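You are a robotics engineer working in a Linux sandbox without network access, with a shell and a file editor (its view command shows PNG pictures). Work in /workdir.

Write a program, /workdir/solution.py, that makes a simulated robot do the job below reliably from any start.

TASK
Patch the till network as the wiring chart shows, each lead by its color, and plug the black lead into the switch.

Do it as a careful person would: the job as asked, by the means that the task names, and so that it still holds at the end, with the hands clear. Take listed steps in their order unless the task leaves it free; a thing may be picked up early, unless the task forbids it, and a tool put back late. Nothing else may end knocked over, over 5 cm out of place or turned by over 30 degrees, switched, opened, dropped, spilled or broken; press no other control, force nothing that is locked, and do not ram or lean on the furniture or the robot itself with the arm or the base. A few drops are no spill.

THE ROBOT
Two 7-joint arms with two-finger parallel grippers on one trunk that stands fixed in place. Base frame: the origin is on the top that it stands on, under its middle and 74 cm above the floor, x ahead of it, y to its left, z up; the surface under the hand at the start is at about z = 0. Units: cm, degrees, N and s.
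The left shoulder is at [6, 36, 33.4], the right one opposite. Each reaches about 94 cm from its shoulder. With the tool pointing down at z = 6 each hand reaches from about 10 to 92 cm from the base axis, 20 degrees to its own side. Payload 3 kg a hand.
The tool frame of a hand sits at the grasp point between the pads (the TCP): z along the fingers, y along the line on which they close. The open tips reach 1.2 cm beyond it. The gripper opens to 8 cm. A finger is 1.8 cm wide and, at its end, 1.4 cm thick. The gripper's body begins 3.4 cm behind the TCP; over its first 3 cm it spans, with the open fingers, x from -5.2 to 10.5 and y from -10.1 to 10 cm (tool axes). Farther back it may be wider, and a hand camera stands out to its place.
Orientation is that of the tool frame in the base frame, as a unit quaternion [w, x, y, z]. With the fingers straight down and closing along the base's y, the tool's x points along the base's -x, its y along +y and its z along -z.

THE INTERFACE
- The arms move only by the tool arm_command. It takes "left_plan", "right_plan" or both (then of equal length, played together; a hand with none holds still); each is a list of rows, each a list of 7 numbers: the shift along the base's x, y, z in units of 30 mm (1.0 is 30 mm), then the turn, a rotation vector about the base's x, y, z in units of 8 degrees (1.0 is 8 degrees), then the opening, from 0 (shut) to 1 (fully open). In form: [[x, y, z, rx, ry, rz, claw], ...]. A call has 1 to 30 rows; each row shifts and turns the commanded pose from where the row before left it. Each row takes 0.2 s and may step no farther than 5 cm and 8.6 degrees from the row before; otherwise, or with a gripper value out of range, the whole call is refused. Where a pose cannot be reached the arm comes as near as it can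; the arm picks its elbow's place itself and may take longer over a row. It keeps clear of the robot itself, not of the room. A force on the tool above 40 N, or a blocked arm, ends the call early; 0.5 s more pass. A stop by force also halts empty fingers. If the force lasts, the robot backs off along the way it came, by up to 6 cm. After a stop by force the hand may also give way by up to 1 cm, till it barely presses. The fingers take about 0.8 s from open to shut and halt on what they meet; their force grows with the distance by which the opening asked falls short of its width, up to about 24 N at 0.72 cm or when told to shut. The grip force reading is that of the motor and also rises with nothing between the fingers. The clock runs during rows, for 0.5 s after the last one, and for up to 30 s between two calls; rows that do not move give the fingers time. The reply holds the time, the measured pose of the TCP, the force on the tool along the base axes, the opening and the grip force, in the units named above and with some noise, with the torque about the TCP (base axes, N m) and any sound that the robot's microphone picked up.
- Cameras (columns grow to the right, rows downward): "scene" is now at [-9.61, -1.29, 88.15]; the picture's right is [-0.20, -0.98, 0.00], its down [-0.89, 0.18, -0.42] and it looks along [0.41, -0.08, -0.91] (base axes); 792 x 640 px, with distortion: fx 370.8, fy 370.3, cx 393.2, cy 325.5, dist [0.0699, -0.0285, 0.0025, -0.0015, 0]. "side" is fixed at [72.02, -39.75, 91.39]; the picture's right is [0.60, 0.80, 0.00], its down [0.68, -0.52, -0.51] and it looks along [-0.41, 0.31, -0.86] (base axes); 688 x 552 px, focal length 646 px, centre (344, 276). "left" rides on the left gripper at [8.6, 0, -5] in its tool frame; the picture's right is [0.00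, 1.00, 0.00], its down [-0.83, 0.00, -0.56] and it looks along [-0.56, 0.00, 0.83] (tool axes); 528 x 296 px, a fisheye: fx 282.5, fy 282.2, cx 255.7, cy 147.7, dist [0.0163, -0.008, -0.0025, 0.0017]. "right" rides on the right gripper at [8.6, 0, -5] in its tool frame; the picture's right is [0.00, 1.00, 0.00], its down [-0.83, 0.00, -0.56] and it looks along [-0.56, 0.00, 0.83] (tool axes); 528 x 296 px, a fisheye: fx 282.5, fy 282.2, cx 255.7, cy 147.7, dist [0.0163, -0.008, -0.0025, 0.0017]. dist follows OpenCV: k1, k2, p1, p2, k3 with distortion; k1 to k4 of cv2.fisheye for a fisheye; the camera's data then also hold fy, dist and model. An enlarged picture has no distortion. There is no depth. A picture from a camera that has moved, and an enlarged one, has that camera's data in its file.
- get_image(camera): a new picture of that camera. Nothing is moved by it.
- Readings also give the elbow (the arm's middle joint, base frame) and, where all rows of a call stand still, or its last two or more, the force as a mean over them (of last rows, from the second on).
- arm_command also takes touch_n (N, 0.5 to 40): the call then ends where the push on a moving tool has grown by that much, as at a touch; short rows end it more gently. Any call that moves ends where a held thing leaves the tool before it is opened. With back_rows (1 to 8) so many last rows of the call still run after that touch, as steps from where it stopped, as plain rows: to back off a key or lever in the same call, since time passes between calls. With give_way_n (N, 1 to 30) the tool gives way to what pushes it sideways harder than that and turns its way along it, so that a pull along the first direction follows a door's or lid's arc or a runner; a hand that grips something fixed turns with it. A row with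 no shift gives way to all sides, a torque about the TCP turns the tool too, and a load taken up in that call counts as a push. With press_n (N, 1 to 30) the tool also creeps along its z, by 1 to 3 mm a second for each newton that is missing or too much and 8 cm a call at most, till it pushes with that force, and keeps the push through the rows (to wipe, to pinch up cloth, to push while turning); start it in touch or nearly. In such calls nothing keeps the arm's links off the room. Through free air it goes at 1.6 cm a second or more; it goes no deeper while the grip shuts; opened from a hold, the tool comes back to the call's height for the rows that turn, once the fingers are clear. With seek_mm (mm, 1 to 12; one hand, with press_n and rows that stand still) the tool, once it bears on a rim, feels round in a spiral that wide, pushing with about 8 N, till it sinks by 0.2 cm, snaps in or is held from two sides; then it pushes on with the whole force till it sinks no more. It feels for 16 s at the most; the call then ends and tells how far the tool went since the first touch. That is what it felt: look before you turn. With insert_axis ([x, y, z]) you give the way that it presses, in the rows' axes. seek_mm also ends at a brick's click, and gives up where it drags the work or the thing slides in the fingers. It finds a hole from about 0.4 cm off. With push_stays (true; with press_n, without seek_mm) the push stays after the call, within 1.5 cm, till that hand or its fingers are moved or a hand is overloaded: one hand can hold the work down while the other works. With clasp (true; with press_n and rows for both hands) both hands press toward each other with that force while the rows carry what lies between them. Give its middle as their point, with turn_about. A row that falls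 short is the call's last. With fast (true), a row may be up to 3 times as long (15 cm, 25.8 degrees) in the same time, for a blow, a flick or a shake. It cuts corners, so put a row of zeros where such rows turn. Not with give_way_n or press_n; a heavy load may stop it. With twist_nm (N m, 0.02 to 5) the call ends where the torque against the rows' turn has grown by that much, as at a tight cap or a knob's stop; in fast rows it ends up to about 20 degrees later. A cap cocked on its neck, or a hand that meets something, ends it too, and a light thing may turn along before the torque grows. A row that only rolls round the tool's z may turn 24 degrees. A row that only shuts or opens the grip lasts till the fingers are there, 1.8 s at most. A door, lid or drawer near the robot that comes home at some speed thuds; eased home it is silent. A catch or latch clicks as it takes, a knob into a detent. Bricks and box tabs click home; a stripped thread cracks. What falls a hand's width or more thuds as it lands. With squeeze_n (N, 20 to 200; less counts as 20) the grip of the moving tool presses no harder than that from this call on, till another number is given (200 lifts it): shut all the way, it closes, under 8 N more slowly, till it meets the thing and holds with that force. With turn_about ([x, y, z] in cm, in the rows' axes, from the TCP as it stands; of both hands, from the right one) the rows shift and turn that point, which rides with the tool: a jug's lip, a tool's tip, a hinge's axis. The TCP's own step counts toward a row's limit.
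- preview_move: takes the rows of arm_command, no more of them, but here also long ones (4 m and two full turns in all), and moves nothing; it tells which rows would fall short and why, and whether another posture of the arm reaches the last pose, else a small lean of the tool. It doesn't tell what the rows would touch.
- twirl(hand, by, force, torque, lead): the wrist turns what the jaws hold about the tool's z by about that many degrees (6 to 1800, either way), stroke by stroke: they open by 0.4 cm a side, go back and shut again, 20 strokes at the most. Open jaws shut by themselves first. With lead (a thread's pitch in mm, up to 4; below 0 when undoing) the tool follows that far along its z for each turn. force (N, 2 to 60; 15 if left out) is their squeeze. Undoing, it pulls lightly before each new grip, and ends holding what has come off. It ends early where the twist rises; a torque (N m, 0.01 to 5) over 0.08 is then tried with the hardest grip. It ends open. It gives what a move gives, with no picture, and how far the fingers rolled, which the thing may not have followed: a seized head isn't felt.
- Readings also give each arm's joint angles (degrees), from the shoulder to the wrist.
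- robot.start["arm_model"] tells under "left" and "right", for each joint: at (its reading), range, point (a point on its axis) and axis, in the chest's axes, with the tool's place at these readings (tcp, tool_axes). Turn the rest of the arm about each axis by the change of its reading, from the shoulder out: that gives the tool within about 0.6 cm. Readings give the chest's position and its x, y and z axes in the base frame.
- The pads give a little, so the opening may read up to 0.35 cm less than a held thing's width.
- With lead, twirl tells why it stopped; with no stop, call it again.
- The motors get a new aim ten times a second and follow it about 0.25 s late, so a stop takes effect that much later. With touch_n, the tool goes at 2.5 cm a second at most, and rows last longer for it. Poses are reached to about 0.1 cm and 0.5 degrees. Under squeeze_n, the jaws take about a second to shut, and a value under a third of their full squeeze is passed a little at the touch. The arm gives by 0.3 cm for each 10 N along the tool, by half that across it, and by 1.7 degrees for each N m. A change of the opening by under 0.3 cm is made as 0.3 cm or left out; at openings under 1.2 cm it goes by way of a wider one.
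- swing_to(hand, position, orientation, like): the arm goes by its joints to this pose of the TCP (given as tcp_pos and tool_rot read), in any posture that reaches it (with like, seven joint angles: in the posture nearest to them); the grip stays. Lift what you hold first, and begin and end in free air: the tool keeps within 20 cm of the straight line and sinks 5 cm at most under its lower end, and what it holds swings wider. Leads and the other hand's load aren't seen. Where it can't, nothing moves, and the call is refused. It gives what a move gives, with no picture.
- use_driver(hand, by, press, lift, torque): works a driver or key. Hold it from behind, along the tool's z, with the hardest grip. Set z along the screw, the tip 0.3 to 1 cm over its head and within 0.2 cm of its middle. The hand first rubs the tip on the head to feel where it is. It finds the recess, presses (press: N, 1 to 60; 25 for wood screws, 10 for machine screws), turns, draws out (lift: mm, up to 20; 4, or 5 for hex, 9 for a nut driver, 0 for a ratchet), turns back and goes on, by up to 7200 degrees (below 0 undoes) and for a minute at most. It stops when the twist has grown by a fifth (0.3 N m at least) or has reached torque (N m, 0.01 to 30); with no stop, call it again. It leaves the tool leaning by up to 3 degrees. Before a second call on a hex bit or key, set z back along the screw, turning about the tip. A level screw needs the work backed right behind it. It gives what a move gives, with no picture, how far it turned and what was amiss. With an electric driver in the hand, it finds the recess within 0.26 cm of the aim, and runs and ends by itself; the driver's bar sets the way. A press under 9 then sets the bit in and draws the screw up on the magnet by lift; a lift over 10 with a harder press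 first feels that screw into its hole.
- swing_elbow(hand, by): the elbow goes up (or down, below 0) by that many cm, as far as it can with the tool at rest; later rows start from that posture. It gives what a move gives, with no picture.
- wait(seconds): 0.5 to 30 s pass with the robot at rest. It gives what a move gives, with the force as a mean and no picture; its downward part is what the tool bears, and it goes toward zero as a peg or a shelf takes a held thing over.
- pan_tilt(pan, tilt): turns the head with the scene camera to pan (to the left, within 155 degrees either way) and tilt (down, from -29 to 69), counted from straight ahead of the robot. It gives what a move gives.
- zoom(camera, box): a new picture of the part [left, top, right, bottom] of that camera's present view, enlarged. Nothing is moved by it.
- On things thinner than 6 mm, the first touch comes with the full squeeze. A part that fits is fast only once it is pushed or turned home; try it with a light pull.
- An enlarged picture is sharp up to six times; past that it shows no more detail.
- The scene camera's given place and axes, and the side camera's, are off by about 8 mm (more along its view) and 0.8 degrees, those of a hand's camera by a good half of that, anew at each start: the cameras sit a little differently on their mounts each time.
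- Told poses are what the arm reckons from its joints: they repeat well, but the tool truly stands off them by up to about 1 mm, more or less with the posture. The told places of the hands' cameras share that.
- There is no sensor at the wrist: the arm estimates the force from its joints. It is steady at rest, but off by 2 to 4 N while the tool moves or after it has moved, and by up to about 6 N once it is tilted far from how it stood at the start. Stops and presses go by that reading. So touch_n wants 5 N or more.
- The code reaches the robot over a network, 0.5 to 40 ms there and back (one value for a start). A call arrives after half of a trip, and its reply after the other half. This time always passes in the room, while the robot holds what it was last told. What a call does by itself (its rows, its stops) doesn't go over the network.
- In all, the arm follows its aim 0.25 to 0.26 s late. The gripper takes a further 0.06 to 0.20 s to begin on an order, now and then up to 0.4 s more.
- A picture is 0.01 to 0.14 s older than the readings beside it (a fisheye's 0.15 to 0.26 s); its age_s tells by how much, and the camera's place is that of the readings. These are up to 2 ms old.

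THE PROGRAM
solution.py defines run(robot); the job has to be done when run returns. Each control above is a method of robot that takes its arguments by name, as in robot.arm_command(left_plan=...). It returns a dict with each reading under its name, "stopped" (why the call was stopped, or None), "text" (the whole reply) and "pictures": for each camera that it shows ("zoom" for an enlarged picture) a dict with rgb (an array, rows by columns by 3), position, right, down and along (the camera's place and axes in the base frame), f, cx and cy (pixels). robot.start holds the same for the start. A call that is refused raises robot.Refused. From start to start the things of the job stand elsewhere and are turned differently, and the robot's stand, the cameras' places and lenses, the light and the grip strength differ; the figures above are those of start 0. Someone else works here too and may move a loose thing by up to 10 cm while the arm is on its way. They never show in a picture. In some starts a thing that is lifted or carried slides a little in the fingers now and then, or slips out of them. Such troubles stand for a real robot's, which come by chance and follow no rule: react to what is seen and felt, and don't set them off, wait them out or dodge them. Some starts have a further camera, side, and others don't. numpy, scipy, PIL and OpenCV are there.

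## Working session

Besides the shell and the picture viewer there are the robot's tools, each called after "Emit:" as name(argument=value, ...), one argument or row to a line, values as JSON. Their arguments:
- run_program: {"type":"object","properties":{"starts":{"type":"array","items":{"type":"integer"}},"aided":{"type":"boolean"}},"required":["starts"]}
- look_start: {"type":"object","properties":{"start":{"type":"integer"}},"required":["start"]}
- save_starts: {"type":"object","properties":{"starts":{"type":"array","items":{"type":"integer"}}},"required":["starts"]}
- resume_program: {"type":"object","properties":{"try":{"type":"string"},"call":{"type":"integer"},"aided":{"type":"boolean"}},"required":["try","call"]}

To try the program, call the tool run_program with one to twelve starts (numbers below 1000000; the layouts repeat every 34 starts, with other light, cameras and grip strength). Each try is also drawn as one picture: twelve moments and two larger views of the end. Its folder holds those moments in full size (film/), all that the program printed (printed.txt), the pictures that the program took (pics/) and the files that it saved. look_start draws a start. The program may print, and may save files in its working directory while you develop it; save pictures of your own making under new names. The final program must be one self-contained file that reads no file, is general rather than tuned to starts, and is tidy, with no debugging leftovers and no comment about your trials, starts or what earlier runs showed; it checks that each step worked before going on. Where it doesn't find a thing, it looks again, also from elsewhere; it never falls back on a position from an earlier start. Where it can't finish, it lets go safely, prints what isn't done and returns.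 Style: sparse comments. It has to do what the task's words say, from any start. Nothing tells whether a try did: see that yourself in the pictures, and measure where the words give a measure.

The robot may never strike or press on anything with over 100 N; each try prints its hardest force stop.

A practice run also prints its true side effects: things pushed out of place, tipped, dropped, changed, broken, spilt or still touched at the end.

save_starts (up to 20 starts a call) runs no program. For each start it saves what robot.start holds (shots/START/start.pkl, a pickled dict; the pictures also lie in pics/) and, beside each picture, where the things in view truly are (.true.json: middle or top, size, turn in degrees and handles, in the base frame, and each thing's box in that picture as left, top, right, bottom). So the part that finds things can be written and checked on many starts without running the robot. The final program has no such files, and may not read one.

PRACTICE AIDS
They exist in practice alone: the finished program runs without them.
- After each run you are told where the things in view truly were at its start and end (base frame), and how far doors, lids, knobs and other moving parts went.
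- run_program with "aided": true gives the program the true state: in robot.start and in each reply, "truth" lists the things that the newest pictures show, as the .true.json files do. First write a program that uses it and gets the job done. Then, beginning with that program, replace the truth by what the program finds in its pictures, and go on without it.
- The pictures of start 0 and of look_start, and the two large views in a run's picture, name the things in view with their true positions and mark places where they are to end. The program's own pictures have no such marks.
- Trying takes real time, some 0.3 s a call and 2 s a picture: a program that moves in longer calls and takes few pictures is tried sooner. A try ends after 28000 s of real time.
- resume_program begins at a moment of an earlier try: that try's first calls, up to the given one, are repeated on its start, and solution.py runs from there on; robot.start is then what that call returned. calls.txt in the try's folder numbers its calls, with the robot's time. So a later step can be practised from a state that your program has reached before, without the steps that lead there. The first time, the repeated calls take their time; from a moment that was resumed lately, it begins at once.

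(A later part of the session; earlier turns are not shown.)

Emit:
run_program(
  starts=[0,1,11,27],
  aided=true,
)

```text
start 0: the program ran to its end; ended at 456 s after 309 calls; force stops 1, the hardest at 40 N; side effects: none; picture: runs/016_start0/film.png
truly, at the start (base frame, cm): yellow patch lead middle [21.3, -5.8, 0.3]; yellow plug middle [16.1, 17.5, 0.7], turned 12.0 degrees; yellow plug middle [26.3, -29.2, 0.7], turned -168.0 degrees; green patch lead middle [30.0, 5.2, 0.5]; green plug middle [23.3, 28.1, 0.7], turned 14.0 degrees; green plug middle [35.1, -18.1, 0.7], turned -174.0 degrees; red patch lead middle [28.3, -1.2, 0.3]; red plug middle [32.5, 21.9, 0.7], turned -24.0 degrees; red plug middle [30.3, -24.9, 0.7], turned -169.0 degrees; black power lead middle [30.1, -41.8, 0.6]; black plug middle [30.6, -37.1, 0.7], turned -62.0 degrees; chrome spout nut middle [43.6, -58.0, 0.6], turned -90.0 degrees; faucet lever middle [38.6, -50.2, 0.8], turned 0.0 degrees; wiring chart middle [61.6, -11.8, 13.3], turned -88.0 degrees; red valve cartridge middle [35.8, -58.0, 2.7], turned -70.0 degrees; chrome valve cover middle [43.6, -65.5, 1.6], turned -90.0 degrees
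truly, at the end (base frame, cm): yellow patch lead middle [29.4, 0.5, 2.5]; yellow plug middle [38.9, 17.1, 3.4], turned -88.0 degrees; yellow plug middle [38.9, -15.7, 3.4], turned -90.0 degrees; green patch lead middle [26.8, 2.3, 1.5]; green plug middle [38.9, 12.7, 3.4], turned -90.0 degrees; green plug middle [38.9, -7.3, 3.4], turned -90.0 degrees; red patch lead middle [28.1, -6.0, 2.0]; red plug middle [38.9, 8.3, 3.4], turned -90.0 degrees; red plug middle [38.9, -19.9, 3.4], turned -90.0 degrees; black power lead middle [31.1, -31.9, 1.4]; black plug middle [38.7, -25.7, 3.4], turned -90.0 degrees; red valve cartridge middle [35.8, -58.0, 2.7], turned -70.0 degrees; chrome valve cover middle [43.6, -65.5, 1.6], turned -90.0 degrees; bonnet nut middle [35.8, -65.5, 0.8], turned -90.0 degrees; rubber valve seat middle [28.0, -65.5, 0.8], turned -90.0 degrees; blue index button middle [28.0, -58.0, 0.6], turned -90.0 degrees
truly, parts that move: line laser power switch turns from 0 (shut) to 50 (open) degrees: -0 at the start, -0 to -0 on the way, -0 at the end
rt red 7 [-0.06 -0.04  0.02 -0.27 -4.62 -0.77] 0.867 err [-0.07 -0.07  0.01 -0.26 -3.62]
[259 390s] plugged {0, 1, 2, 4, 6, 7} home {0, 1, 2, 4, 6, 7}
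[263 397s]    option 4.5 black 8 [ -8.05 -54.05  25.29] plug right [ -9.41 -54.7    1.47  25.29 -10.     0.  ] 3.0 True
[263 397s] DO black 8 plug right [ -9.41 -54.7    1.47  25.29 -10.     0.  ] True
[267 404s]    fit [ -7.98 -53.72   0.7   28.47   0.     0.  ] [ -8.15 -53.79   0.81  28.5    1.21   0.23] 0.82 err [0.13 0.03 0.09 0.51 1.21]
[268 404s]    plan plug [ -9.47 -54.51   1.54  28.5  -10.     0.  ] 3.0 1.626
[270 406s]    fit [ -7.87 -53.64   0.7   28.14   0.     0.  ] [ -8.14 -53.75   0.65  28.24  -0.52   0.77] 0.843 err [ 0.14  0.07 -0.06  0.25 -0.52]
[271 406s]    plan plug [ -9.46 -54.46   1.47  28.24 -10.     0.  ] 3.0 1.662
[273 409s]    down [ 0.   -0.04  0.05  0.09 -0.1  -0.17] [0.  2.3 0.5]
[274 410s]    width 1.44
[276 412s]    held [ 1.64 -0.07 -0.56 -0.49  8.89  0.77] 0.96 1.44 [ -7.77 -53.67   5.7   27.86  -1.21   0.52] err [ 0.12  0.05 -0.01 -0.13 -1.21]
[280 420s]    held [ 1.64 -0.08 -0.09 -0.2  21.06  0.28] 1.0 1.44 [ -4.43 -42.82   3.9    0.42  12.35  -0.3 ] err [ 0.17 -0.07  0.38  0.43 11.35]
   # 283 stopped in row 8 (right hand): it sank and bears again, or is held from two sides ['heard: snap']
[283 432s]    push {'press_n': 27, 'seek_mm': 3} ['the right tool went since the first touch: [0.94, 0.0, 0.49]'] [ -1.44 -42.73   4.16   0.06 -12.06  -0.45] [-1.3  0.2  0.5]
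[283 432s]    depth 1.146 pitch 9 True [ 1.65 -0.02  0.48 -0.04  0.01 -0.22] [-1.3  0.2  0.5] err [ 0.25 -0.06  0.32  0.05  8.01]
[289 442s]    in port yellow 0 [-0.13 -0.04  0.03  1.58 -5.64 -0.57] 1.0 err [-0.14 -0.11  0.02 -0.41 -4.64]
[292 443s]    in port green 1 [ 0.08  0.02  0.05  0.35  0.78 -1.44] 1.0 err [ 0.07 -0.03  0.03  0.36  0.78]
[295 444s]    in port red 2 [-0.02  0.02  0.05  0.47 -0.66 -0.47] 1.0 err [-0.03 -0.03  0.03  0.48 -0.66]
[298 446s]    in port green 4 [-0.04  0.01 -0.02 -0.01 -3.87  0.08] 0.792 err [-0.05 -0.02 -0.02  0.01 -3.87]
[301 448s]    in port yellow 6 [-0.08 -0.02  0.04  0.28 -5.46  0.03] 0.944 err [-0.09 -0.06  0.04  0.29 -3.46]
[304 449s]    in port red 7 [-0.06 -0.03  0.   -0.41 -5.   -0.99] 0.83 err [-0.07 -0.06 -0.   -0.4  -4.  ]
[307 451s]    in port black 8 [ 0.06 -0.02 -0.01  0.37  2.49 -0.4 ] 0.459 err [ 0.15 -0.05 -0.02  0.38  1.49]
[307 451s] plugged {0, 1, 2, 4, 6, 7, 8} home {0, 1, 2, 4, 6, 7, 8}
All leads are plugged in as the chart shows.
real 529 cpu 29 calls 310

start 1: the program ran to its end; ended at 417 s after 310 calls; force stops 0; side effects: none; picture: runs/016_start1/film.png
truly, at the start (base frame, cm): yellow patch lead middle [25.6, 8.4, 0.3]; yellow plug middle [24.4, 32.3, 0.7], turned 3.0 degrees; yellow plug middle [26.7, -15.5, 0.7], turned -177.0 degrees; green patch lead middle [22.2, -3.6, 0.3]; green plug middle [20.2, 20.2, 0.7], turned 4.0 degrees; green plug middle [24.0, -27.4, 0.7], turned -176.0 degrees; red patch lead middle [32.1, 8.9, 0.3]; red plug middle [31.2, 32.8, 0.7], turned 2.0 degrees; red plug middle [32.9, -14.9, 0.7], turned -178.0 degrees; black power lead middle [30.9, -32.9, 0.6]; black plug middle [36.4, -27.2, 0.7], turned -71.0 degrees; wiring chart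 middle [60.3, -0.5, 13.3], turned -90.0 degrees; faucet lever middle [38.6, -45.2, 0.8], turned 0.0 degrees; red valve cartridge middle [35.8, -53.0, 2.7], turned -70.0 degrees; chrome spout nut middle [43.6, -53.0, 0.6], turned -90.0 degrees; blue index button middle [28.0, -53.0, 0.6], turned -90.0 degrees
truly, at the end (base frame, cm): yellow patch lead middle [29.4, 5.7, 2.1]; yellow plug middle [38.9, 22.1, 3.4], turned -90.0 degrees; yellow plug middle [38.8, -10.6, 3.4], turned -92.0 degrees; green patch lead middle [26.7, 7.2, 1.8]; green plug middle [38.9, 17.7, 3.4], turned -89.0 degrees; green plug middle [38.9, -2.3, 3.4], turned -90.0 degrees; red patch lead middle [28.1, -1.1, 1.6]; red plug middle [38.9, 13.3, 3.4], turned -88.0 degrees; red plug middle [38.9, -14.9, 3.4], turned -91.0 degrees; black power lead middle [31.1, -26.9, 1.3]; black plug middle [38.7, -20.7, 3.4], turned -90.0 degrees; chrome valve cover middle [43.6, -60.5, 1.6], turned -90.0 degrees; bonnet nut middle [35.8, -60.5, 0.8], turned -90.0 degrees; red valve cartridge middle [35.8, -53.0, 2.7], turned -70.0 degrees; rubber valve seat middle [28.0, -60.5, 0.8], turned -90.0 degrees; white bearing ring middle [26.0, -67.5, 0.4], turned -90.0 degrees
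truly, parts that move: line laser power switch turns from 0 (shut) to 50 (open) degrees: -0 at the start, -0 to -0 on the way, -0 at the end
 1.42 175.74 -12.     0.  ] False
the black cable is no longer there; looking again
[259 356s] plugged {0, 1, 2, 4, 6, 7} home {0, 1, 2, 4, 6, 7}
[262 363s]    option 13.2 black 8 [ -2.04 -49.2   14.  ] plug left [ -3.59 -49.59   1.33  14.     0.     0.  ] 3.0 True
[262 363s] DO black 8 plug left [ -3.59 -49.59   1.33  14.     0.     0.  ] True
[267 372s]    fit [ -2.06 -48.92   0.7   20.5    0.     0.  ] [ -2.48 -49.03   0.86  19.77  -3.49   3.15] 0.839 err [-0.12 -0.04  0.15  0.69 -3.49]
[268 372s]    plan plug [ -3.98 -49.57   1.59  19.77   0.     0.  ] 3.0 0.0
[270 374s]    fit [ -1.72 -48.81   0.7   19.64   0.     0.  ] [ -2.31 -49.02   0.74  19.18  -2.98  -0.33] 0.924 err [ 0.05 -0.03  0.03  0.1  -2.98]
[271 374s]    plan plug [ -3.82 -49.54   1.45  19.18   0.     0.  ] 3.0 0.0
[273 377s]    down [-0.    0.01 -0.03  0.13  0.11 -0.02] [-0.1 -0.3  1. ]
[274 378s]    width 1.4
[276 380s]    held [ 1.6  -0.08 -0.74 -0.2  -0.9   0.73] 0.952 1.4 [ -2.27 -48.98   5.78  19.1   -0.78   0.71] err [ 0.09  0.   -0.03  0.02 -0.78]
[280 386s]    held [ 1.6  -0.06 -0.63 -0.05 -0.11  0.82] 0.571 1.4 [ -4.51 -42.74   3.46   0.38   0.8    0.13] err [ 0.02 -0.02  0.05  0.3  -0.2 ]
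   # 283 stopped in row 8 (left hand): it sank and bears again, or is held from two sides ['heard: snap']
[283 393s]    push {'press_n': 27, 'seek_mm': 3} ['the left tool went since the first touch: [0.69, 0.01, 0.03]'] [ -1.56 -42.68   4.14   0.08  -0.8   -0.46] [ 1.   2.3 -0.4]
[283 393s]    depth 1.047 pitch 0 True [ 1.55  0.02  0.12  0.02 -0.91  0.37] [ 1.   2.3 -0.4] err [ 0.06 -0.03  0.08 -0.05  0.09]
[289 402s]    in port yellow 0 [-0.03  0.05  0.05  0.39 -1.98 -1.32] 1.0 err [-0.04 -0.03  0.04  0.31 -1.98]
[292 403s]    in port green 1 [ 0.01  0.05  0.04  1.13 -0.4  -1.08] 0.981 err [-0.01 -0.05  0.03  0.05 -0.4 ]
[295 404s]    in port red 2 [ 0.    0.06  0.03  1.94  0.41 -0.92] 1.0 err [-0.02 -0.05  0.02 -0.14  0.41]
[298 406s]    in port green 4 [ 0.01  0.02 -0.01 -0.05 -5.64 -0.85] 0.858 err [-0.03 -0.04 -0.03 -0.13 -3.64]
[301 407s]    in port yellow 6 [-0.08  0.05  0.02 -2.07 -4.41  0.47] 0.99 err [-0.04 -0.09  0.   -0.15 -4.41]
[304 408s]    in port red 7 [-0.01  0.04  0.   -1.3  -4.47 -0.47] 0.953 err [-0.07 -0.01 -0.01 -0.38 -4.47]
[307 410s]    in port black 8 [ 0.16  0.02 -0.    0.07  1.54 -0.64] 0.587 err [ 0.19 -0.04 -0.02 -0.    1.54]
[307 410s] plugged {0, 1, 2, 4, 6, 7, 8} home {0, 1, 2, 4, 6, 7, 8}
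All leads are plugged in as the chart shows.
real 475 cpu 28 calls 311

start 11: the program ran to its end; ended at 438 s after 309 calls; force stops 0; side effects: none; picture: runs/016_start11/film.png
truly, at the start (base frame, cm): yellow patch lead middle [25.6, 8.4, 0.3]; yellow plug middle [25.6, 32.3, 0.7], turned 0.0 degrees; yellow plug middle [25.6, -15.5, 0.7], turned 180.0 degrees; green patch lead middle [20.0, -5.1, 0.3]; green plug middle [22.4, 18.7, 0.7], turned -6.0 degrees; green plug middle [17.5, -28.9, 0.7], turned 174.0 degrees; red patch lead middle [38.0, 4.2, 0.3]; red plug middle [37.3, 28.0, 0.7], turned 2.0 degrees; red plug middle [38.7, -19.7, 0.7], turned -178.0 degrees; black power lead middle [29.8, -30.7, 0.6]; black plug middle [31.7, -26.0, 0.7], turned -68.0 degrees; wiring chart middle [61.7, 0.5, 13.3], turned -89.0 degrees; faucet lever middle [38.6, -40.2, 0.8], turned 0.0 degrees; chrome spout nut middle [43.6, -48.0, 0.6], turned -90.0 degrees
truly, at the end (base frame, cm): yellow patch lead middle [29.4, 10.7, 2.1]; yellow plug middle [38.9, 27.1, 3.4], turned -89.0 degrees; yellow plug middle [38.9, -5.7, 3.4], turned -92.0 degrees; green patch lead middle [26.7, 12.2, 1.8]; green plug middle [38.9, 22.7, 3.4], turned -89.0 degrees; green plug middle [38.9, 2.7, 3.4], turned -90.0 degrees; red patch lead middle [28.1, 3.8, 1.6]; red plug middle [38.9, 18.3, 3.4], turned -88.0 degrees; red plug middle [38.9, -9.9, 3.4], turned -90.0 degrees; black power lead middle [31.1, -21.5, 1.4]; black plug middle [38.7, -15.7, 3.4], turned -91.0 degrees; chrome valve cover middle [43.6, -55.5, 1.6], turned -90.0 degrees; bonnet nut middle [35.8, -55.5, 0.8], turned -90.0 degrees; swing spout middle [24.5, -77.8, 3.5],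 turned 0.0 degrees; rubber valve seat middle [28.0, -55.5, 0.8], turned -90.0 degrees; white bearing ring middle [26.0, -62.5, 0.4], turned -90.0 degrees
truly, parts that move: line laser power switch turns from 0 (shut) to 50 (open) degrees: -0 at the start, -0 to -0 on the way, -0 at the end
  18.42   0.     0.  ] True
[263 381s]    fit [ -6.76 -52.72   0.7   23.06   0.     0.  ] [ -7.17 -52.85   0.79  22.63  -4.35   3.57] 0.795 err [-0.07  0.08  0.08  0.63 -4.35]
[264 381s]    plan plug [ -8.64 -53.46   1.54  22.63   0.     0.  ] 3.0 0.0
[266 383s]    fit [ -6.57 -52.7    0.7   22.41   0.     0.  ] [ -7.12 -52.92   0.68  21.98  -4.44  -0.19] 0.85 err [-0.01  0.01 -0.03 -0.02 -4.44]
[267 383s]    plan plug [ -8.59 -53.51   1.43  21.98   0.     0.  ] 3.0 0.0
[269 386s]    down [-0.01 -0.02 -0.1   0.03  0.02  0.11] [ 0.4 -1.9  0.1]
[270 387s]    width 1.43
[272 390s]    held [ 1.61  0.1  -0.62  0.11 -1.93  0.23] 1.0 1.43 [ -7.16 -52.84   5.9   22.12  -1.91   0.35] err [-0.05  0.09 -0.01  0.13 -1.91]
[276 396s]    held [ 1.61  0.09 -0.57  0.17  2.03  0.23] 0.455 1.43 [ -4.53 -42.85   3.48  -0.17   3.98   0.12] err [-0.08  0.03  0.07 -0.17  1.98]
   # 279 stopped in row 8 (left hand): it sank and bears again, or is held from two sides []
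[279 408s]    push {'press_n': 27, 'seek_mm': 3} ['the left tool went since the first touch: [0.53, 0.08, 0.03]'] [ -1.8  -42.8    4.13  -1.93  -2.65   0.64] [ 4.5 -2.  -2.8]
[279 408s]    depth 0.798 pitch 0 False [ 1.3   0.1   0.1  -1.76 -0.62  0.88] [ 4.5 -2.  -2.8] err [ 0.04  0.15 -0.03  0.21  1.38]
   # 280 None ['heard: snap']
[280 410s]    push {'press_n': 30} [] [ -1.56 -42.86   4.    -2.03  -3.35   1.2 ] [-30.1   6.4   6.3]
[281 412s]    push {'press_n': 30} [] [ -1.55 -42.86   4.    -1.92  -3.46   1.09] [-30.    6.3   6.2]
[282 415s]    push {'press_n': 2} [] [ -1.56 -42.85   3.99  -1.82  -2.99   0.64] [-2.4 -1.6 -2.4]
[288 422s]    in port yellow 0 [-0.16 -0.02  0.04  1.14 -4.47 -0.31] 0.991 err [-0.21  0.06  0.03  0.14 -4.47]
[291 424s]    in port green 1 [ 0.04  0.02  0.05  1.2   0.44 -1.21] 1.0 err [-0.01  0.1   0.04  0.2   0.44]
[294 425s]    in port red 2 [-0.02 -0.01  0.03  2.21  0.22 -0.88] 1.0 err [-0.07  0.05  0.02  0.21  0.22]
[297 427s]    in port green 4 [-0.08  0.03 -0.03  0.24 -4.05 -0.52] 0.813 err [-0.14  0.09 -0.04  0.24 -5.05]
[300 428s]    in port yellow 6 [-0.14  0.04  0.03 -1.53 -5.3   0.48] 1.0 err [-0.2   0.13  0.02  0.47 -5.3 ]
[303 429s]    in port red 7 [-0.11  0.02  0.01 -0.29 -4.67 -0.67] 0.915 err [-0.17  0.08 -0.01 -0.29 -4.67]
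[306 431s]    in port black 8 [ 0.06  0.07 -0.02 -0.89  3.21  0.16] 0.449 err [ 0.1   0.15 -0.03  0.11  3.21]
[306 431s] plugged {0, 1, 2, 4, 6, 7, 8} home {0, 1, 2, 4, 6, 7, 8}
All leads are plugged in as the chart shows.
real 514 cpu 27 calls 310

start 27: the program ran to its end; ended at 1587 s after 1018 calls; force stops 2, the hardest at 55 N; side effects: none; picture: runs/016_start27/film.png
truly, at the start (base frame, cm): yellow patch lead middle [29.9, 27.3, 0.5]; yellow plug middle [28.8, 51.2, 0.7], turned 0.0 degrees; yellow plug middle [32.0, 3.5, 0.7], turned -176.0 degrees; green patch lead middle [23.6, 27.8, 0.3]; green plug middle [23.2, 51.7, 0.7], turned 1.0 degrees; green plug middle [23.8, 3.9, 0.7], turned -179.0 degrees; red patch lead middle [29.4, 20.2, 0.4]; red plug middle [30.8, 44.0, 0.7], turned -5.0 degrees; red plug middle [29.5, -3.7, 0.7], turned -178.0 degrees; black power lead middle [25.1, -16.4, 0.6]; black plug middle [30.0, -9.6, 0.7], turned -73.0 degrees; wiring chart middle [56.7, 13.5, 13.3], turned -90.0 degrees
truly, at the end (base frame, cm): yellow patch lead middle [17.9, -1.6, 1.3]; yellow plug middle [7.9, -10.6, 0.8], turned -31.0 degrees; yellow plug middle [33.8, 4.3, 3.4], turned -88.0 degrees; green patch lead middle [21.8, 22.1, 1.6]; green plug middle [33.9, 32.7, 3.4], turned -90.0 degrees; green plug middle [33.9, 12.7, 3.4], turned -89.0 degrees; red patch lead middle [23.1, 13.5, 2.4]; red plug middle [33.9, 28.3, 3.4], turned -89.0 degrees; red plug middle [33.8, 0.1, 3.4], turned -91.0 degrees; black power lead middle [26.1, -11.9, 1.3]; black plug middle [33.7, -5.7, 3.4], turned -91.0 degrees; faucet leaflet middle [55.4, -68.0, 13.3], turned -90.0 degrees; swing spout middle [19.5, -67.8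, 3.5], turned 0.0 degrees; chrome valve cover middle [38.6, -45.5, 1.6], turned -90.0 degrees; bonnet nut middle [30.8, -45.5, 0.8], turned -90.0 degrees; white bearing ring middle [21.0, -52.5, 0.4], turned -90.0 degrees
truly, parts that move: line laser power switch turns from 0 (shut) to 50 (open) degrees: -0 at the start, -0 to -0 on the way, -0 at the end
ped in row 8 (left hand): it sank and bears again, or is held from two sides []
[997 1562s]    push {'press_n': 27, 'seek_mm': 3} ['the left tool went since the first touch: [0.34, 0.06, 0.04]'] [ -1.93 -42.73   4.08  -1.66  -1.73   0.55] [-0.4 -2.7  0. ]
[997 1562s]    depth 0.643 pitch 0 False [ 1.14  0.08  0.03 -2.   -0.78  0.48] [-0.4 -2.7  0. ] err [ 0.21 -0.03  0.   -0.05 -0.78]
   # 998 None ['heard: snap']
[998 1564s]    push {'press_n': 30} [] [ -1.57 -42.79   4.08  -2.    -2.08   0.88] [-30.5    2.07   7.6 ]
[999 1566s]    push {'press_n': 30} [] [ -1.56 -42.79   4.08  -2.    -2.08   0.88] [-30.6    2.27   7.8 ]
[1000 1569s]    push {'press_n': 2} [] [ -1.57 -42.79   4.07  -1.55  -1.84   0.55] [-2.4 -1.   0.7]
[1001 1570s] plugged {1, 2, 4, 6, 7, 8} home {1, 2, 4, 6, 7, 8}
no way is seen to take a lead (yellow); looking again
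[1005 1577s] plugged {1, 2, 4, 6, 7, 8} home {1, 2, 4, 6, 7, 8}
no way is seen to take a lead (yellow); looking again
[1006 1577s] plugged {1, 2, 4, 6, 7, 8} home {1, 2, 4, 6, 7, 8}
no way is seen to take a lead (yellow); looking again
[1007 1577s] plugged {1, 2, 4, 6, 7, 8} home {1, 2, 4, 6, 7, 8}
no way is seen to take a lead (yellow); looking again
[1008 1577s] plugged {1, 2, 4, 6, 7, 8} home {1, 2, 4, 6, 7, 8}
no way is seen to take a lead (yellow); looking again
[1009 1577s] plugged {1, 2, 4, 6, 7, 8} home {1, 2, 4, 6, 7, 8}
no way is seen to take a lead (yellow); looking again
[1010 1577s] plugged {1, 2, 4, 6, 7, 8} home {1, 2, 4, 6, 7, 8}
no way is seen to take a lead (yellow); looking again
[1011 1577s] plugged {1, 2, 4, 6, 7, 8} home {1, 2, 4, 6, 7, 8}
no way is seen to take a lead (yellow); looking again
[1012 1577s] plugged {1, 2, 4, 6, 7, 8} home {1, 2, 4, 6, 7, 8}
no way is seen to take a lead (yellow); looking again
[1013 1577s] plugged {1, 2, 4, 6, 7, 8} home {1, 2, 4, 6, 7, 8}
no way is seen to take a lead (yellow); looking again
[1014 1577s] plugged {1, 2, 4, 6, 7, 8} home {1, 2, 4, 6, 7, 8}
no way is seen to take a lead (yellow); looking again
[1015 1577s] plugged {1, 2, 4, 6, 7, 8} home {1, 2, 4, 6, 7, 8}
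no way is seen to take a lead (yellow); looking again
[1016 1577s] plugged {1, 2, 4, 6, 7, 8} home {1, 2, 4, 6, 7, 8}
no way is seen to take a lead (yellow); looking again
[1017 1577s] plugged {1, 2, 4, 6, 7, 8} home {1, 2, 4, 6, 7, 8}
no way is seen to take a lead (yellow); looking again
[1018 1577s] plugged {1, 2, 4, 6, 7, 8} home {1, 2, 4, 6, 7, 8}
Not done: yellow in TILL
real 1753 cpu 151 calls 1019
```

```bash
cd /workdir; grep -vE 'option|fit |plan |down |held |in port|push ' runs/016_start27/printed.txt | cut -c1-190 | head -190
```

```text
[26 26s] adjust 16 16 0.001 [34.74 37.15 -0.01 -0.13  0.    0.  ] [ 0.  0. -0.] [ 0.01  0.12 -1.08 -0.11 -0.14 -0.22  0.   -0.   -0.    0.   -0.    0.  ] 0.02
[41 48s] adjust 32 32 0.001 [34.61 37.12 -0.01 -0.05  0.    0.  ] [-0.01 -0.    0.  ] [-0.05  0.06 -1.14 -0.17 -0.21 -0.22  0.3   0.29  0.52  0.55  0.32 -0.22] 0.062
[45 56s] scene fix 8 [-0.46 -0.02  0.48  0.64 -0.01  0.08] 0.263
[51 70s] DO yellow 0 plug left [ -5.74  13.13   1.43 -89.35   7.     0.  ] False
[66 86s]    width 1.44
[67 88s] destinations [(array([-17.  , -28.  , 150.01]), np.float64(12.0), np.True_, np.float64(1.0)), (array([-17.  , -28.  , 165.01]), np.float64(12.5), np.True_, np.float64(1.0))]
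[77 93s] plugged set() home set()
[85 115s] DO yellow 0 plug left [ -5.49  13.12   1.47  92.06 -10.     0.  ] False
[96 127s]    width 1.44
[97 129s] plugged set() home set()
[105 147s] DO yellow 0 plug left [ -5.6   13.42   1.43 -89.17   7.     0.  ] False
[116 161s]    width 1.44
[117 164s] destinations [(array([-17.  , -28.  , 149.88]), np.float64(12.1), np.True_, np.float64(1.0)), (array([-17.  , -28.  , 164.88]), np.float64(12.4), np.True_, np.float64(1.0))]
[127 169s] plugged set() home set()
[135 190s] DO yellow 6 drag left [ -2.69 -32.49   2.62   0.     5.     0.  ] False
[148 205s] plugged set() home set()
[152 211s] DO red 2 plug left [ -3.52   6.18   1.47  82.5  -10.     0.  ] True
[163 224s]    width 1.4
[164 226s] plugged set() home set()
[167 231s] DO red 7 plug left [ -5.49 -38.72   2.04 -88.     0.     9.  ] True
[179 245s]    width 1.44
[180 246s] plugged set() home set()
[184 253s] DO red 2 plug left [ -3.46   6.71   1.51 -93.4   14.     0.  ] False
[195 266s]    width 1.4
[196 268s] destinations [(array([-5.  , 20.  , 87.99]), np.float64(6.2), np.True_, np.float64(0.93)), (array([ -5.  ,  20.  , 102.99]), np.float64(6.3), np.True_, np.float64(0.96))]
[200 278s] plugged set() home set()
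[227 334s] DO yellow 6 drag right [ -3.66 -32.55   2.62   0.     5.     0.  ] False
[240 351s] plugged set() home set()
[249 372s] DO red 2 plug left [-5.16 18.69  1.33 89.77  0.    0.  ] True
[260 383s]    width 1.44
[265 385s] destinations [(array([ -7.  ,  20.  , 107.66]), np.float64(6.2), np.True_, np.float64(0.78)), (array([ -5.  ,  20.  , 122.66]), np.float64(6.3), np.True_, np.float64(0.85))]
[269 392s] plugged set() home set()
[296 447s] DO yellow 6 plug left [ -6.3  -32.     1.77 -95.65   0.     9.  ] True
[308 460s]    width 1.44
[317 475s]    depth 1.157 pitch 0 True [ 1.66  0.03  0.14 -0.7  -1.74  0.38] [-1.2 -0.  -0.6] err [-0.09  0.04  0.08 -0.73 -1.75]
[318 476s] plugged {6} home {6}
[327 497s] DO yellow 0 plug left [ -6.95   4.88   1.98  69.71 -20.    -9.  ] False
[338 510s]    width 1.44
[339 512s] destinations [(array([-15.  , -22.  ,  23.82]), np.float64(11.9), np.True_, np.float64(0.96)), (array([-15.  , -24.  ,  23.82]), np.float64(12.3), np.True_, np.float64(1.0))]
[349 518s] plugged {6} home {6}
[357 536s] DO yellow 0 plug left [ -6.64   4.73   1.8   72.1  -20.    -5.  ] False
[368 549s]    width 1.44
[369 551s] destinations [(array([-15.  , -22.  ,  25.67]), np.float64(11.9), np.True_, np.float64(0.96)), (array([-15.  , -24.  ,  25.67]), np.float64(12.3), np.True_, np.float64(1.0))]
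[379 556s] plugged {6} home {6}
[382 562s] DO yellow 0 cable right [-11.37 -13.22   1.46  66.92   0.     5.  ] False
the yellow lead cannot be taken that way; looking again
[387 570s] plugged {6} home {6}
[391 578s] DO yellow 0 cable right [-11.38 -13.33   1.46 246.6    0.    -5.  ] False
the yellow lead cannot be taken that way; looking again
[396 587s] plugged {6} home {6}
[405 608s] DO red 7 plug left [ -6.77 -25.85   1.77 -99.32   0.     9.  ] True
[417 622s]    width 1.44
[426 640s]    depth 1.221 pitch 0 True [ 1.72  0.03  0.12 -0.23 -3.4   0.24] [-1.2 -1.4 -0.4] err [-0.06  0.05  0.01 -0.27 -3.4 ]
[427 641s] plugged {6, 7} home {6, 7}
[431 649s] DO yellow 0 cable right [-15.79 -20.85   1.26  84.94   0.     0.  ] False
[443 663s]    width 0.4
[444 665s] destinations [(array([-19.  , -22.  ,  80.44]), np.float64(13.2), np.True_, np.float64(0.89)), (array([-17.  , -22.  ,  80.44]), np.float64(14.9), np.True_, np.float64(0.67))]
   # 447 stopped in row 18 (right hand): the force on the tool changed by as much as was asked []
the right arm did not arrive (stopped in row 18 (right hand): the force on the tool changed by as much as was asked; the commanded pose now lies on the row's line, as far along as the tool g
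[450 685s] plugged {6, 7} home {6, 7}
[454 696s] DO red 2 cable right [-11.68 -16.13   1.26  72.61   0.     0.  ] False
the red lead cannot be taken that way; looking again
[459 705s] plugged {6, 7} home {6, 7}
[463 713s] DO red 2 cable right [-11.66 -16.14   1.26 252.25   0.     0.  ] False
the red lead cannot be taken that way; looking again
[468 723s] plugged {6, 7} home {6, 7}
[472 732s] DO red 2 cable right [-15.48 -29.34   1.26 108.06   0.     0.  ] False
[484 747s]    width 0.4
[485 749s] destinations [(array([ -9.  , -16.  ,  69.05]), np.float64(14.1), np.True_, np.float64(0.07)), (array([-5.  , -6.  , 69.05]), np.float64(20.9), np.False_, np.float64(0.0))]
   # 487 stopped in row 8 (right hand): the force on the tool changed by as much as was asked []
the right arm did not arrive (stopped in row 8 (right hand): the force on the tool changed by as much as was asked; the commanded pose now lies on the row's line, as far along as the tool go
[490 762s] plugged {6, 7} home {6, 7}
   # 491 stopped in row 6 (right hand): the force on the tool passed its limit at 55 N (the readings are from after the []
[494 772s] DO red 2 plug right [-11.41 -17.75   1.85  29.55   0.     0.  ] True
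[506 786s]    width 1.42
[516 802s]    depth 1.321 pitch 0 True [ 1.82 -0.02  0.06  0.24 -0.83 -0.6 ] [-0.5  1.8  1.1] err [ 0.12 -0.01  0.02 -0.85 -0.82]
[517 803s] plugged {2, 6, 7} home {2, 6, 7}
[521 811s] DO yellow 0 plug right [-18.46 -20.2    1.43  85.     7.     0.  ] True
[533 826s]    width 1.44
[538 828s] destinations [(array([-21.  , -24.  ,  99.23]), np.float64(3.2), np.True_, np.float64(0.93)), (array([-21.  , -22.  ,  99.23]), np.float64(3.3), np.True_, np.float64(0.85))]
[542 836s] plugged {2, 6, 7} home {2, 6, 7}
[546 844s] DO yellow 0 plug right [-21.53 -23.79   1.33 100.26   0.     0.  ] True
[558 859s]    width 1.44
[563 861s] destinations [(array([-21.  , -24.  , 115.48]), np.float64(2.9), np.True_, np.float64(0.93)), (array([-21.  , -24.  , 130.48]), np.float64(3.1), np.True_, np.float64(0.96))]
[567 867s] plugged {2, 6, 7} home {2, 6, 7}
[571 875s] DO yellow 0 plug right [-20.94 -23.66   1.33 100.     0.     0.  ] True
[583 890s]    width 1.44
[588 892s] destinations [(array([-21.  , -24.  , 114.95]), np.float64(2.7), np.True_, np.float64(0.93)), (array([-21.  , -24.  , 129.95]), np.float64(3.0), np.True_, np.float64(0.96))]
[592 898s] plugged {2, 6, 7} home {2, 6, 7}
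[596 906s] DO yellow 0 plug right [-20.84 -23.83   1.33  99.41   0.     0.  ] True
[608 921s]    width 1.44
[613 923s] destinations [(array([-21.  , -24.  , 144.85]), np.float64(3.5), np.True_, np.float64(0.96)), (array([-21.  , -24.  , 159.85]), np.float64(3.8), np.True_, np.float64(1.0))]
[617 930s] plugged {2, 6, 7} home {2, 6, 7}
[621 938s] DO yellow 0 plug left [-20.3  -22.72   1.47 -80.31 -10.     0.  ] False
[633 953s]    width 1.44
[634 955s] destinations [(array([-19.  , -40.  , 175.06]), np.float64(4.1), np.True_, np.float64(1.0)), (array([-15.  , -40.  , 190.06]), np.float64(4.1), np.True_, np.float64(1.0))]
[638 968s] plugged {2, 6, 7} home {2, 6, 7}
[661 1011s] DO yellow 0 cable left [ -21.56  -37.39    1.26 -192.25    0.      0.  ] False
[673 1025s]    width 0.36
[674 1027s] destinations [(array([-21., -42., 182.]), np.float64(3.0), np.True_, np.float64(1.0)), (array([-21., -40., 167.]), np.float64(3.1), np.True_, np.float64(1.0))]
[678 1035s] plugged {2, 6, 7} home {2, 6, 7}
[682 1042s] DO yellow 0 cable right [-23.14 -40.58   1.26 182.5    0.     0.  ] False
[694 1057s]    width 0.36
[695 1059s] destinations [(array([ -17. ,  -44. , -147.5]), np.float64(3.4), np.True_, np.float64(1.0)), (array([ -19. ,  -42. , -162.5]), np.float64(3.6), np.True_, np.float64(1.0))]
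[699 1069s] plugged {2, 6, 7} home {2, 6, 7}
[703 1076s] DO yellow 0 cable left [ -23.5   -39.81    1.26 -173.      0.      0.  ] False
   # 714 stopped in row 7 (left hand): the force on the tool passed its limit at 40 N (the readings are from after the  []
[716 1092s]    width 0.36
[717 1094s] destinations [(array([ -17.,  -44., -140.]), np.float64(3.5), np.True_, np.float64(1.0)), (array([ -17.,  -46., -140.]), np.float64(3.5), np.True_, np.float64(1.0))]
[721 1104s] plugged {2, 6, 7} home {2, 6, 7}
[749 1158s] DO green 4 plug left [-10.56 -32.06   1.33 -89.79   0.     0.  ] True
[761 1171s]    width 1.44
[770 1187s]    depth 1.21 pitch 0 True [ 1.71  0.03  0.12  0.12 -2.24  0.05] [-0.8 -3.5 -0.7] err [-0.03  0.06  0.05  0.07 -3.24]
[771 1188s] plugged {2, 4, 6, 7} home {2, 4, 6, 7}
[799 1241s] DO green 1 plug left [ -11.17   13.47    1.51 -102.78   14.      0.  ] False
[810 1255s]    width 1.44
[811 1257s] destinations [(array([-23.  , -28.  , 179.43]), np.float64(12.6), np.True_, np.float64(0.93)), (array([-21.  , -28.  , 179.43]), np.float64(13.5), np.True_, np.float64(0.81))]
[821 1262s] plugged {2, 4, 6, 7} home {2, 4, 6, 7}
[848 1317s] DO green 1 plug left [-10.93  13.42   1.57  75.67 -20.     0.  ] False
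[859 1327s]    width 1.44
[860 1329s] destinations [(array([ -5.  , -18.  ,  -0.21]), np.float64(14.8), np.True_, np.float64(0.74)), (array([ -7.  , -16.  ,  -0.21]), np.float64(16.4), np.True_, np.float64(0.56))]
[864 1348s] plugged {2, 4, 6, 7} home {2, 4, 6, 7}
[892 1402s] DO green 1 plug right [ -6.18 -17.62   1.33  -8.93   0.     0.  ] True
[904 1416s]    width 1.44
[914 1434s]    depth 1.349 pitch 0 True [ 1.85 -0.03  0.01 -0.86 -0.83 -0.31] [ 1.7  0.5 -1.1] err [ 0.15 -0.04 -0.03 -0.93  0.17]
[915 1435s] plugged {1, 2, 4, 6, 7} home {1, 2, 4, 6, 7}
[943 1488s] DO yellow 0 cable right [-18.6  -38.63   1.26 192.     0.     0.  ] False
[955 1502s]    width 0.4
[956 1504s] destinations [(array([ -23.  ,  -42.  , -183.02]), np.float64(5.2), np.True_, np.float64(1.0)), (array([ -23.  ,  -32.  , -168.02]), np.float64(5.7), np.True_, np.float64(1.0))]
[960 1513s] plugged {1, 2, 4, 6, 7} home {1, 2, 4, 6, 7}
no way is seen to take a lead (yellow); looking again
[964 1520s] plugged {1, 2, 4, 6, 7} home {1, 2, 4, 6, 7}
no way is seen to take a lead (yellow); looking again
[965 1520s] plugged {1, 2, 4, 6, 7} home {1, 2, 4, 6, 7}
no way is seen to take a lead (yellow); looking again
[966 1520s] plugged {1, 2, 4, 6, 7} home {1, 2, 4, 6, 7}
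no way is seen to take a lead (yellow); looking again
[967 1520s] plugged {1, 2, 4, 6, 7} home {1, 2, 4, 6, 7}
no way is seen to take a lead (yellow); looking again
[968 1520s] plugged {1, 2, 4, 6, 7} home {1, 2, 4, 6, 7}
no way is seen to take a lead (yellow); looking again
[969 1520s] plugged {1, 2, 4, 6, 7} home {1, 2, 4, 6, 7}
no way is seen to take a lead (yellow); looking again
[970 1520s] plugged {1, 2, 4, 6, 7} home {1, 2, 4, 6, 7}
no way is seen to take a lead (yellow); looking again
[971 1520s] plugged {1, 2, 4, 6, 7} home {1, 2, 4, 6, 7}
no way is seen to take a lead (yellow); looking again
[972 1520s] plugged {1, 2, 4, 6, 7} home {1, 2, 4, 6, 7}
no way is seen to take a lead (yellow); looking again
[973 1520s] plugged {1, 2, 4, 6, 7} home {1, 2, 4, 6, 7}
no way is seen to take a lead (yellow); looking again
[974 1520s] plugged {1, 2, 4, 6, 7} home {1, 2, 4, 6, 7}
no way is seen to take a lead (yellow); looking again
[975 1520s] plugged {1, 2, 4, 6, 7} home {1, 2, 4, 6, 7}
[976 1520s] DO black 8 plug left [ -4.89 -47.84   1.33  22.14   0.     0.  ] True
[988 1543s]    width 1.44
[997 1562s]    depth 0.643 pitch 0 False [ 1.14  0.08  0.03 -2.   -0.78  0.48] [-0.4 -2.7  0. ] err [ 0.21 -0.03  0.   -0.05 -0.78]
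   # 998 None ['heard: snap']
[1001 1570s] plugged {1, 2, 4, 6, 7, 8} home {1, 2, 4, 6, 7, 8}
no way is seen to take a lead (yellow); looking again
[1005 1577s] plugged {1, 2, 4, 6, 7, 8} home {1, 2, 4, 6, 7, 8}
no way is seen to take a lead (yellow); looking again
[1006 1577s] plugged {1, 2, 4, 6, 7, 8} home {1, 2, 4, 6, 7, 8}
no way is seen to take a lead (yellow); looking again
[1007 1577s] plugged {1, 2, 4, 6, 7, 8} home {1, 2, 4, 6, 7, 8}
no way is seen to take a lead (yellow); looking again
[1008 1577s] plugged {1, 2, 4, 6, 7, 8} home {1, 2, 4, 6, 7, 8}
no way is seen to take a lead (yellow); looking again
[1009 1577s] plugged {1, 2, 4, 6, 7, 8} home {1, 2, 4, 6, 7, 8}
no way is seen to take a lead (yellow); looking again
[1010 1577s] plugged {1, 2, 4, 6, 7, 8} home {1, 2, 4, 6, 7, 8}
no way is seen to take a lead (yellow); looking again
[1011 1577s] plugged {1, 2, 4, 6, 7, 8} home {1, 2, 4, 6, 7, 8}
no way is seen to take a lead (yellow); looking again
[1012 1577s] plugged {1, 2, 4, 6, 7, 8} home {1, 2, 4, 6, 7, 8}
no way is seen to take a lead (yellow); looking again
[1013 1577s] plugged {1, 2, 4, 6, 7, 8} home {1, 2, 4, 6, 7, 8}
no way is seen to take a lead (yellow); looking again
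[1014 1577s] plugged {1, 2, 4, 6, 7, 8} home {1, 2, 4, 6, 7, 8}
no way is seen to take a lead (yellow); looking again
[1015 1577s] plugged {1, 2, 4, 6, 7, 8} home {1, 2, 4, 6, 7, 8}
no way is seen to take a lead (yellow); looking again
[1016 1577s] plugged {1, 2, 4, 6, 7, 8} home {1, 2, 4, 6, 7, 8}
no way is seen to take a lead (yellow); looking again
[1017 1577s] plugged {1, 2, 4, 6, 7, 8} home {1, 2, 4, 6, 7, 8}
no way is seen to take a lead (yellow); looking again
[1018 1577s] plugged {1, 2, 4, 6, 7, 8} home {1, 2, 4, 6, 7, 8}
Not done: yellow in TILL
real 1753 cpu 151 calls 1019
```

```bash
cd /workdir; for s in 0 1 11; do echo == $s; grep -vE 'option|fit |plan |down |held |in port|push |plugged|width|sank' runs/016_start$s/printed.txt | cut -c1-190; done
```

```text
== 0
[24 25s] adjust 17 17 0.002 [39.47 17.08 -0.01  0.    0.    0.  ] [-0.  0.  0.] [ 0.   -0.    0.   -0.    0.   -0.    0.33  0.29 -0.63  0.33  0.28  0.03] 0.024
[39 46s] adjust 33 33 0.002 [39.49 17.05 -0.01  0.01  0.    0.  ] [-0.01  0.02  0.01] [ 0.22 -0.41 -0.71  0.17  0.04  0.31  0.31  0.3  -0.61  0.33  0.26  0.03] 0.024
[43 54s] scene fix 8 [ 0.13 -0.04 -0.27  0.5   0.    0.57] 0.419
[44 54s] DO green 1 plug right [-15.78   9.93   1.51 103.33  14.     0.  ] True
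[65 95s]    depth 1.303 pitch 0 True [ 1.8  -0.06  0.02 -0.22 -2.81  3.25] [-1.   0.1 -1.1] err [-0.05 -0.05 -0.08  0.53 -2.83]
[70 104s] DO green 4 drag left [ -1.83 -39.86   2.62   0.     5.     0.  ] False
   # 83 stopped in row 8 (left hand): the force on the tool passed its limit at 40 N (the readings are from after the  []
[87 130s] DO green 4 plug left [ -4.75 -40.46   1.95 -63.65   0.    13.  ] True
the green lead cannot be taken that way; looking again
[96 147s] DO green 4 plug left [  -4.74  -40.47    1.95 -243.6     0.    -13.  ] False
[113 172s] DO red 2 plug right [-7.41  3.94  1.77 65.58  0.   -9.  ] True
[134 207s]    depth 1.331 pitch 0 True [ 1.83 -0.03  0.05 -0.12 -2.42 -0.54] [-1.3 -0.5  0. ] err [-0.02 -0.09 -0.03 -0.12 -2.41]
[139 215s] DO green 4 plug left [ -4.42 -40.31   1.87 -57.86   7.     9.  ] True
[160 254s]    depth 1.565 pitch 0 True [ 2.06  0.04  0.01  0.3  -3.47 -3.7 ] [-2.5  0.3  0.1] err [ 0.17 -0.08 -0.09  0.3  -3.46]
[165 262s] DO red 7 plug left [-11.33 -41.52   1.33 -56.09   0.     0.  ] True
[186 292s]    depth 1.355 pitch 0 True [ 1.85 -0.04  0.03 -0.5  -0.63  0.47] [-2.  -1.2  0.3] err [ 0.04 -0.09  0.01 -0.49  0.37]
[191 300s] DO yellow 0 plug right [-23.22  -0.96   1.43  94.     7.     0.  ] True
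[212 336s]    depth 1.286 pitch 0 True [ 1.79  0.    0.01 -0.29 -1.79  2.37] [ 0.7  1.5 -0.4] err [-0.05 -0.01 -0.06  0.98  0.22]
[217 345s] DO yellow 6 plug left [-15.64 -36.65   1.33 -79.63   0.     0.  ] True
[238 375s]    depth 1.331 pitch 0 True [ 1.83 -0.06  0.02 -0.42 -1.32  0.83] [-1.9 -0.4  0.6] err [ 0.   -0.09 -0.02 -0.42  0.67]
[263 397s] DO black 8 plug right [ -9.41 -54.7    1.47  25.29 -10.     0.  ] True
[283 432s]    depth 1.146 pitch 9 True [ 1.65 -0.02  0.48 -0.04  0.01 -0.22] [-1.3  0.2  0.5] err [ 0.25 -0.06  0.32  0.05  8.01]
real 529 cpu 29 calls 310
== 1
[25 26s] adjust 17 17 0.001 [39.44 22.05 -0.   -0.08  0.    0.  ] [-0.   -0.01 -0.01] [-0.    0.   -0.   -0.    0.    0.    0.42  0.88  0.45  0.32 -0.09  0.14] 0.036
[40 47s] adjust 33 33 0.001 [39.49 22.01 -0.01 -0.08  0.    0.  ] [-0.    0.03 -0.  ] [ 0.27  0.07 -0.67 -0.49  0.1   0.18  0.42  0.91  0.49  0.32 -0.09  0.14] 0.057
[44 56s] scene fix 8 [-0.3   0.32  0.33  0.4  -0.01 -0.11] 0.365
[45 56s] DO red 2 plug right [-8.21  9.66  1.33 91.36  0.    0.  ] True
[66 92s]    depth 1.308 pitch 0 True [ 1.81 -0.02  0.02  0.62 -1.05 -0.15] [-3.1 -1.1 -1.7] err [-0.03 -0.11 -0.02 -0.45 -0.05]
[71 100s] DO red 7 plug left [ -4.34 -43.71   1.95 -59.79   0.    13.  ] True
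[92 129s]    depth 1.568 pitch 0 True [ 2.07 -0.06 -0.02 -0.46 -1.55  0.65] [-1.8  1.7  0.3] err [ 0.17 -0.13 -0.18 -1.54  0.44]
[97 137s] DO yellow 6 plug left [-13.8  -36.33   1.33 -74.65   0.     0.  ] True
[118 168s]    depth 1.388 pitch 0 True [ 1.89 -0.02  0.02 -0.64 -1.5   1.52] [-1.9  1.3  0.5] err [ 0.09 -0.06 -0.14 -0.76  1.48]
[123 176s] DO yellow 0 plug right [-14.8    4.25   1.58  81.74   0.     5.  ] True
[144 207s]    depth 1.179 pitch 0 True [ 1.68  0.    0.05  0.25 -0.7  -0.27] [-0.6 -0.   0.2] err [-0.14 -0.08  0.02  0.17 -0.7 ]
[149 215s] DO green 1 plug right [-19.1   -2.91   1.43  92.41   7.     0.  ] True
[170 245s]    depth 1.363 pitch 0 True [ 1.86 -0.03  0.04 -0.06 -1.33 -0.03] [-1.9 -1.  -0.1] err [ 0.03 -0.13 -0.01 -1.15 -0.33]
[175 254s] DO green 4 plug left [-16.16 -41.62   1.33 -82.19   0.     0.  ] True
[196 288s]    depth 1.475 pitch 0 True [ 1.98 -0.04 -0.07 -0.44 -0.77  0.48] [-2.7  1.5  0.5] err [ 0.12 -0.1  -0.11 -0.54  1.23]
[221 309s] DO black 8 plug right [ -2.4  -67.47   1.33   4.     0.     0.  ] False
the black lead cannot be taken that way; looking again
[228 317s] DO black 8 cable right [  1.09 -67.43   1.26  -5.75   0.     0.  ] False
the black cable is no longer there; looking again
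[235 325s] DO black 8 plug right [ -2.5  -67.59   1.33  10.     0.     0.  ] False
the black plug is no longer there; looking again
[245 335s] DO black 8 drag right [ -2.95 -67.65   2.62   0.     5.     0.  ] False
the black plug is no longer there; looking again
[255 347s] DO black 8 cable right [  0.85 -67.41   1.42 175.74 -12.     0.  ] False
the black cable is no longer there; looking again
[262 363s] DO black 8 plug left [ -3.59 -49.59   1.33  14.     0.     0.  ] True
[283 393s]    depth 1.047 pitch 0 True [ 1.55  0.02  0.12  0.02 -0.91  0.37] [ 1.   2.3 -0.4] err [ 0.06 -0.03  0.08 -0.05  0.09]
real 475 cpu 28 calls 311
== 11
[25 25s] adjust 16 16 0.001 [39.62 27.09 -0.   -0.22  0.    0.  ] [-0.   -0.03  0.  ] [ 0.   -0.   -0.   -0.   -0.    0.   -0.2   0.3  -0.03 -0.13  0.23 -0.06] 0.025
[39 46s] adjust 32 32 0.002 [39.45 27.19 -0.01  0.    0.    0.  ] [-0.01 -0.02 -0.01] [ 0.02  0.02  0.4   0.32  0.75  0.2  -0.12  0.24 -0.06 -0.29  0.22 -0.04] 0.066
[43 54s] scene fix 8 [ 0.74 -0.11 -1.09  0.33 -0.04 -0.17] 0.455
[44 54s] DO red 2 drag left [-2.07  0.37  2.62  0.    5.    0.  ] False
[59 73s] DO red 2 plug right [ -3.34  -0.08   1.95  92.32   0.   -13.  ] True
[80 108s]    depth 1.154 pitch 0 False [ 1.65 -0.07  0.08  1.38 -3.16 -0.16] [-0.5  0.3  0. ] err [ 0.12  0.04 -0.11  0.38 -0.16]
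   # 81 None ['heard: snap']
[88 122s] DO red 7 drag left [ -1.61 -45.94   2.62   0.     5.     0.  ] False
[105 145s] DO red 7 plug left [ -7.08 -45.73   1.77 -64.64   0.     9.  ] True
[126 176s]    depth 1.273 pitch 0 True [ 1.77 -0.01  0.06 -0.37 -2.89  1.56] [-1.9 -2.5 -1. ] err [-0.13  0.07 -0.04 -0.29 -3.9 ]
[131 184s] DO yellow 0 plug right [-13.75   4.21   1.77  90.     0.     9.  ] True
[152 219s]    depth 1.373 pitch 0 True [ 1.87  0.03  0.07  0.67 -1.77  0.23] [-0.4  0.9  1.1] err [-0.01  0.14  0.01  0.68 -0.77]
[157 228s] DO yellow 6 plug left [-14.01 -38.27   1.33 -85.36   0.     0.  ] True
[178 259s]    depth 0.668 pitch 0 False [ 1.17  0.04  0.05 -0.7  -0.92  0.25] [-2.1 -1.3  1.9] err [-0.    0.1  -0.19  0.25  6.09]
   # 179 None ['heard: snap']
[186 274s] DO green 1 plug right [-17.11  -9.28   1.33  81.04   0.     0.  ] True
[207 305s]    depth 1.468 pitch 0 True [ 1.97  0.01  0.03 -0.09 -0.56 -0.62] [0.8 0.7 0.6] err [ 0.11  0.09  0.   -0.09 -0.56]
[212 314s] DO green 4 plug left [-20.91 -40.72   1.33 -92.5    0.     0.  ] True
[233 349s]    depth 1.236 pitch 0 True [ 1.74  0.05  0.01 -0.32 -1.38  0.39] [-0.9 -0.8 -0.6] err [-0.14  0.11 -0.04 -0.31 -2.39]
[258 372s] DO black 8 plug left [ -8.39 -53.54   1.33  18.42   0.     0.  ] True
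[279 408s]    depth 0.798 pitch 0 False [ 1.3   0.1   0.1  -1.76 -0.62  0.88] [ 4.5 -2.  -2.8] err [ 0.04  0.15 -0.03  0.21  1.38]
   # 280 None ['heard: snap']
real 514 cpu 27 calls 310
```

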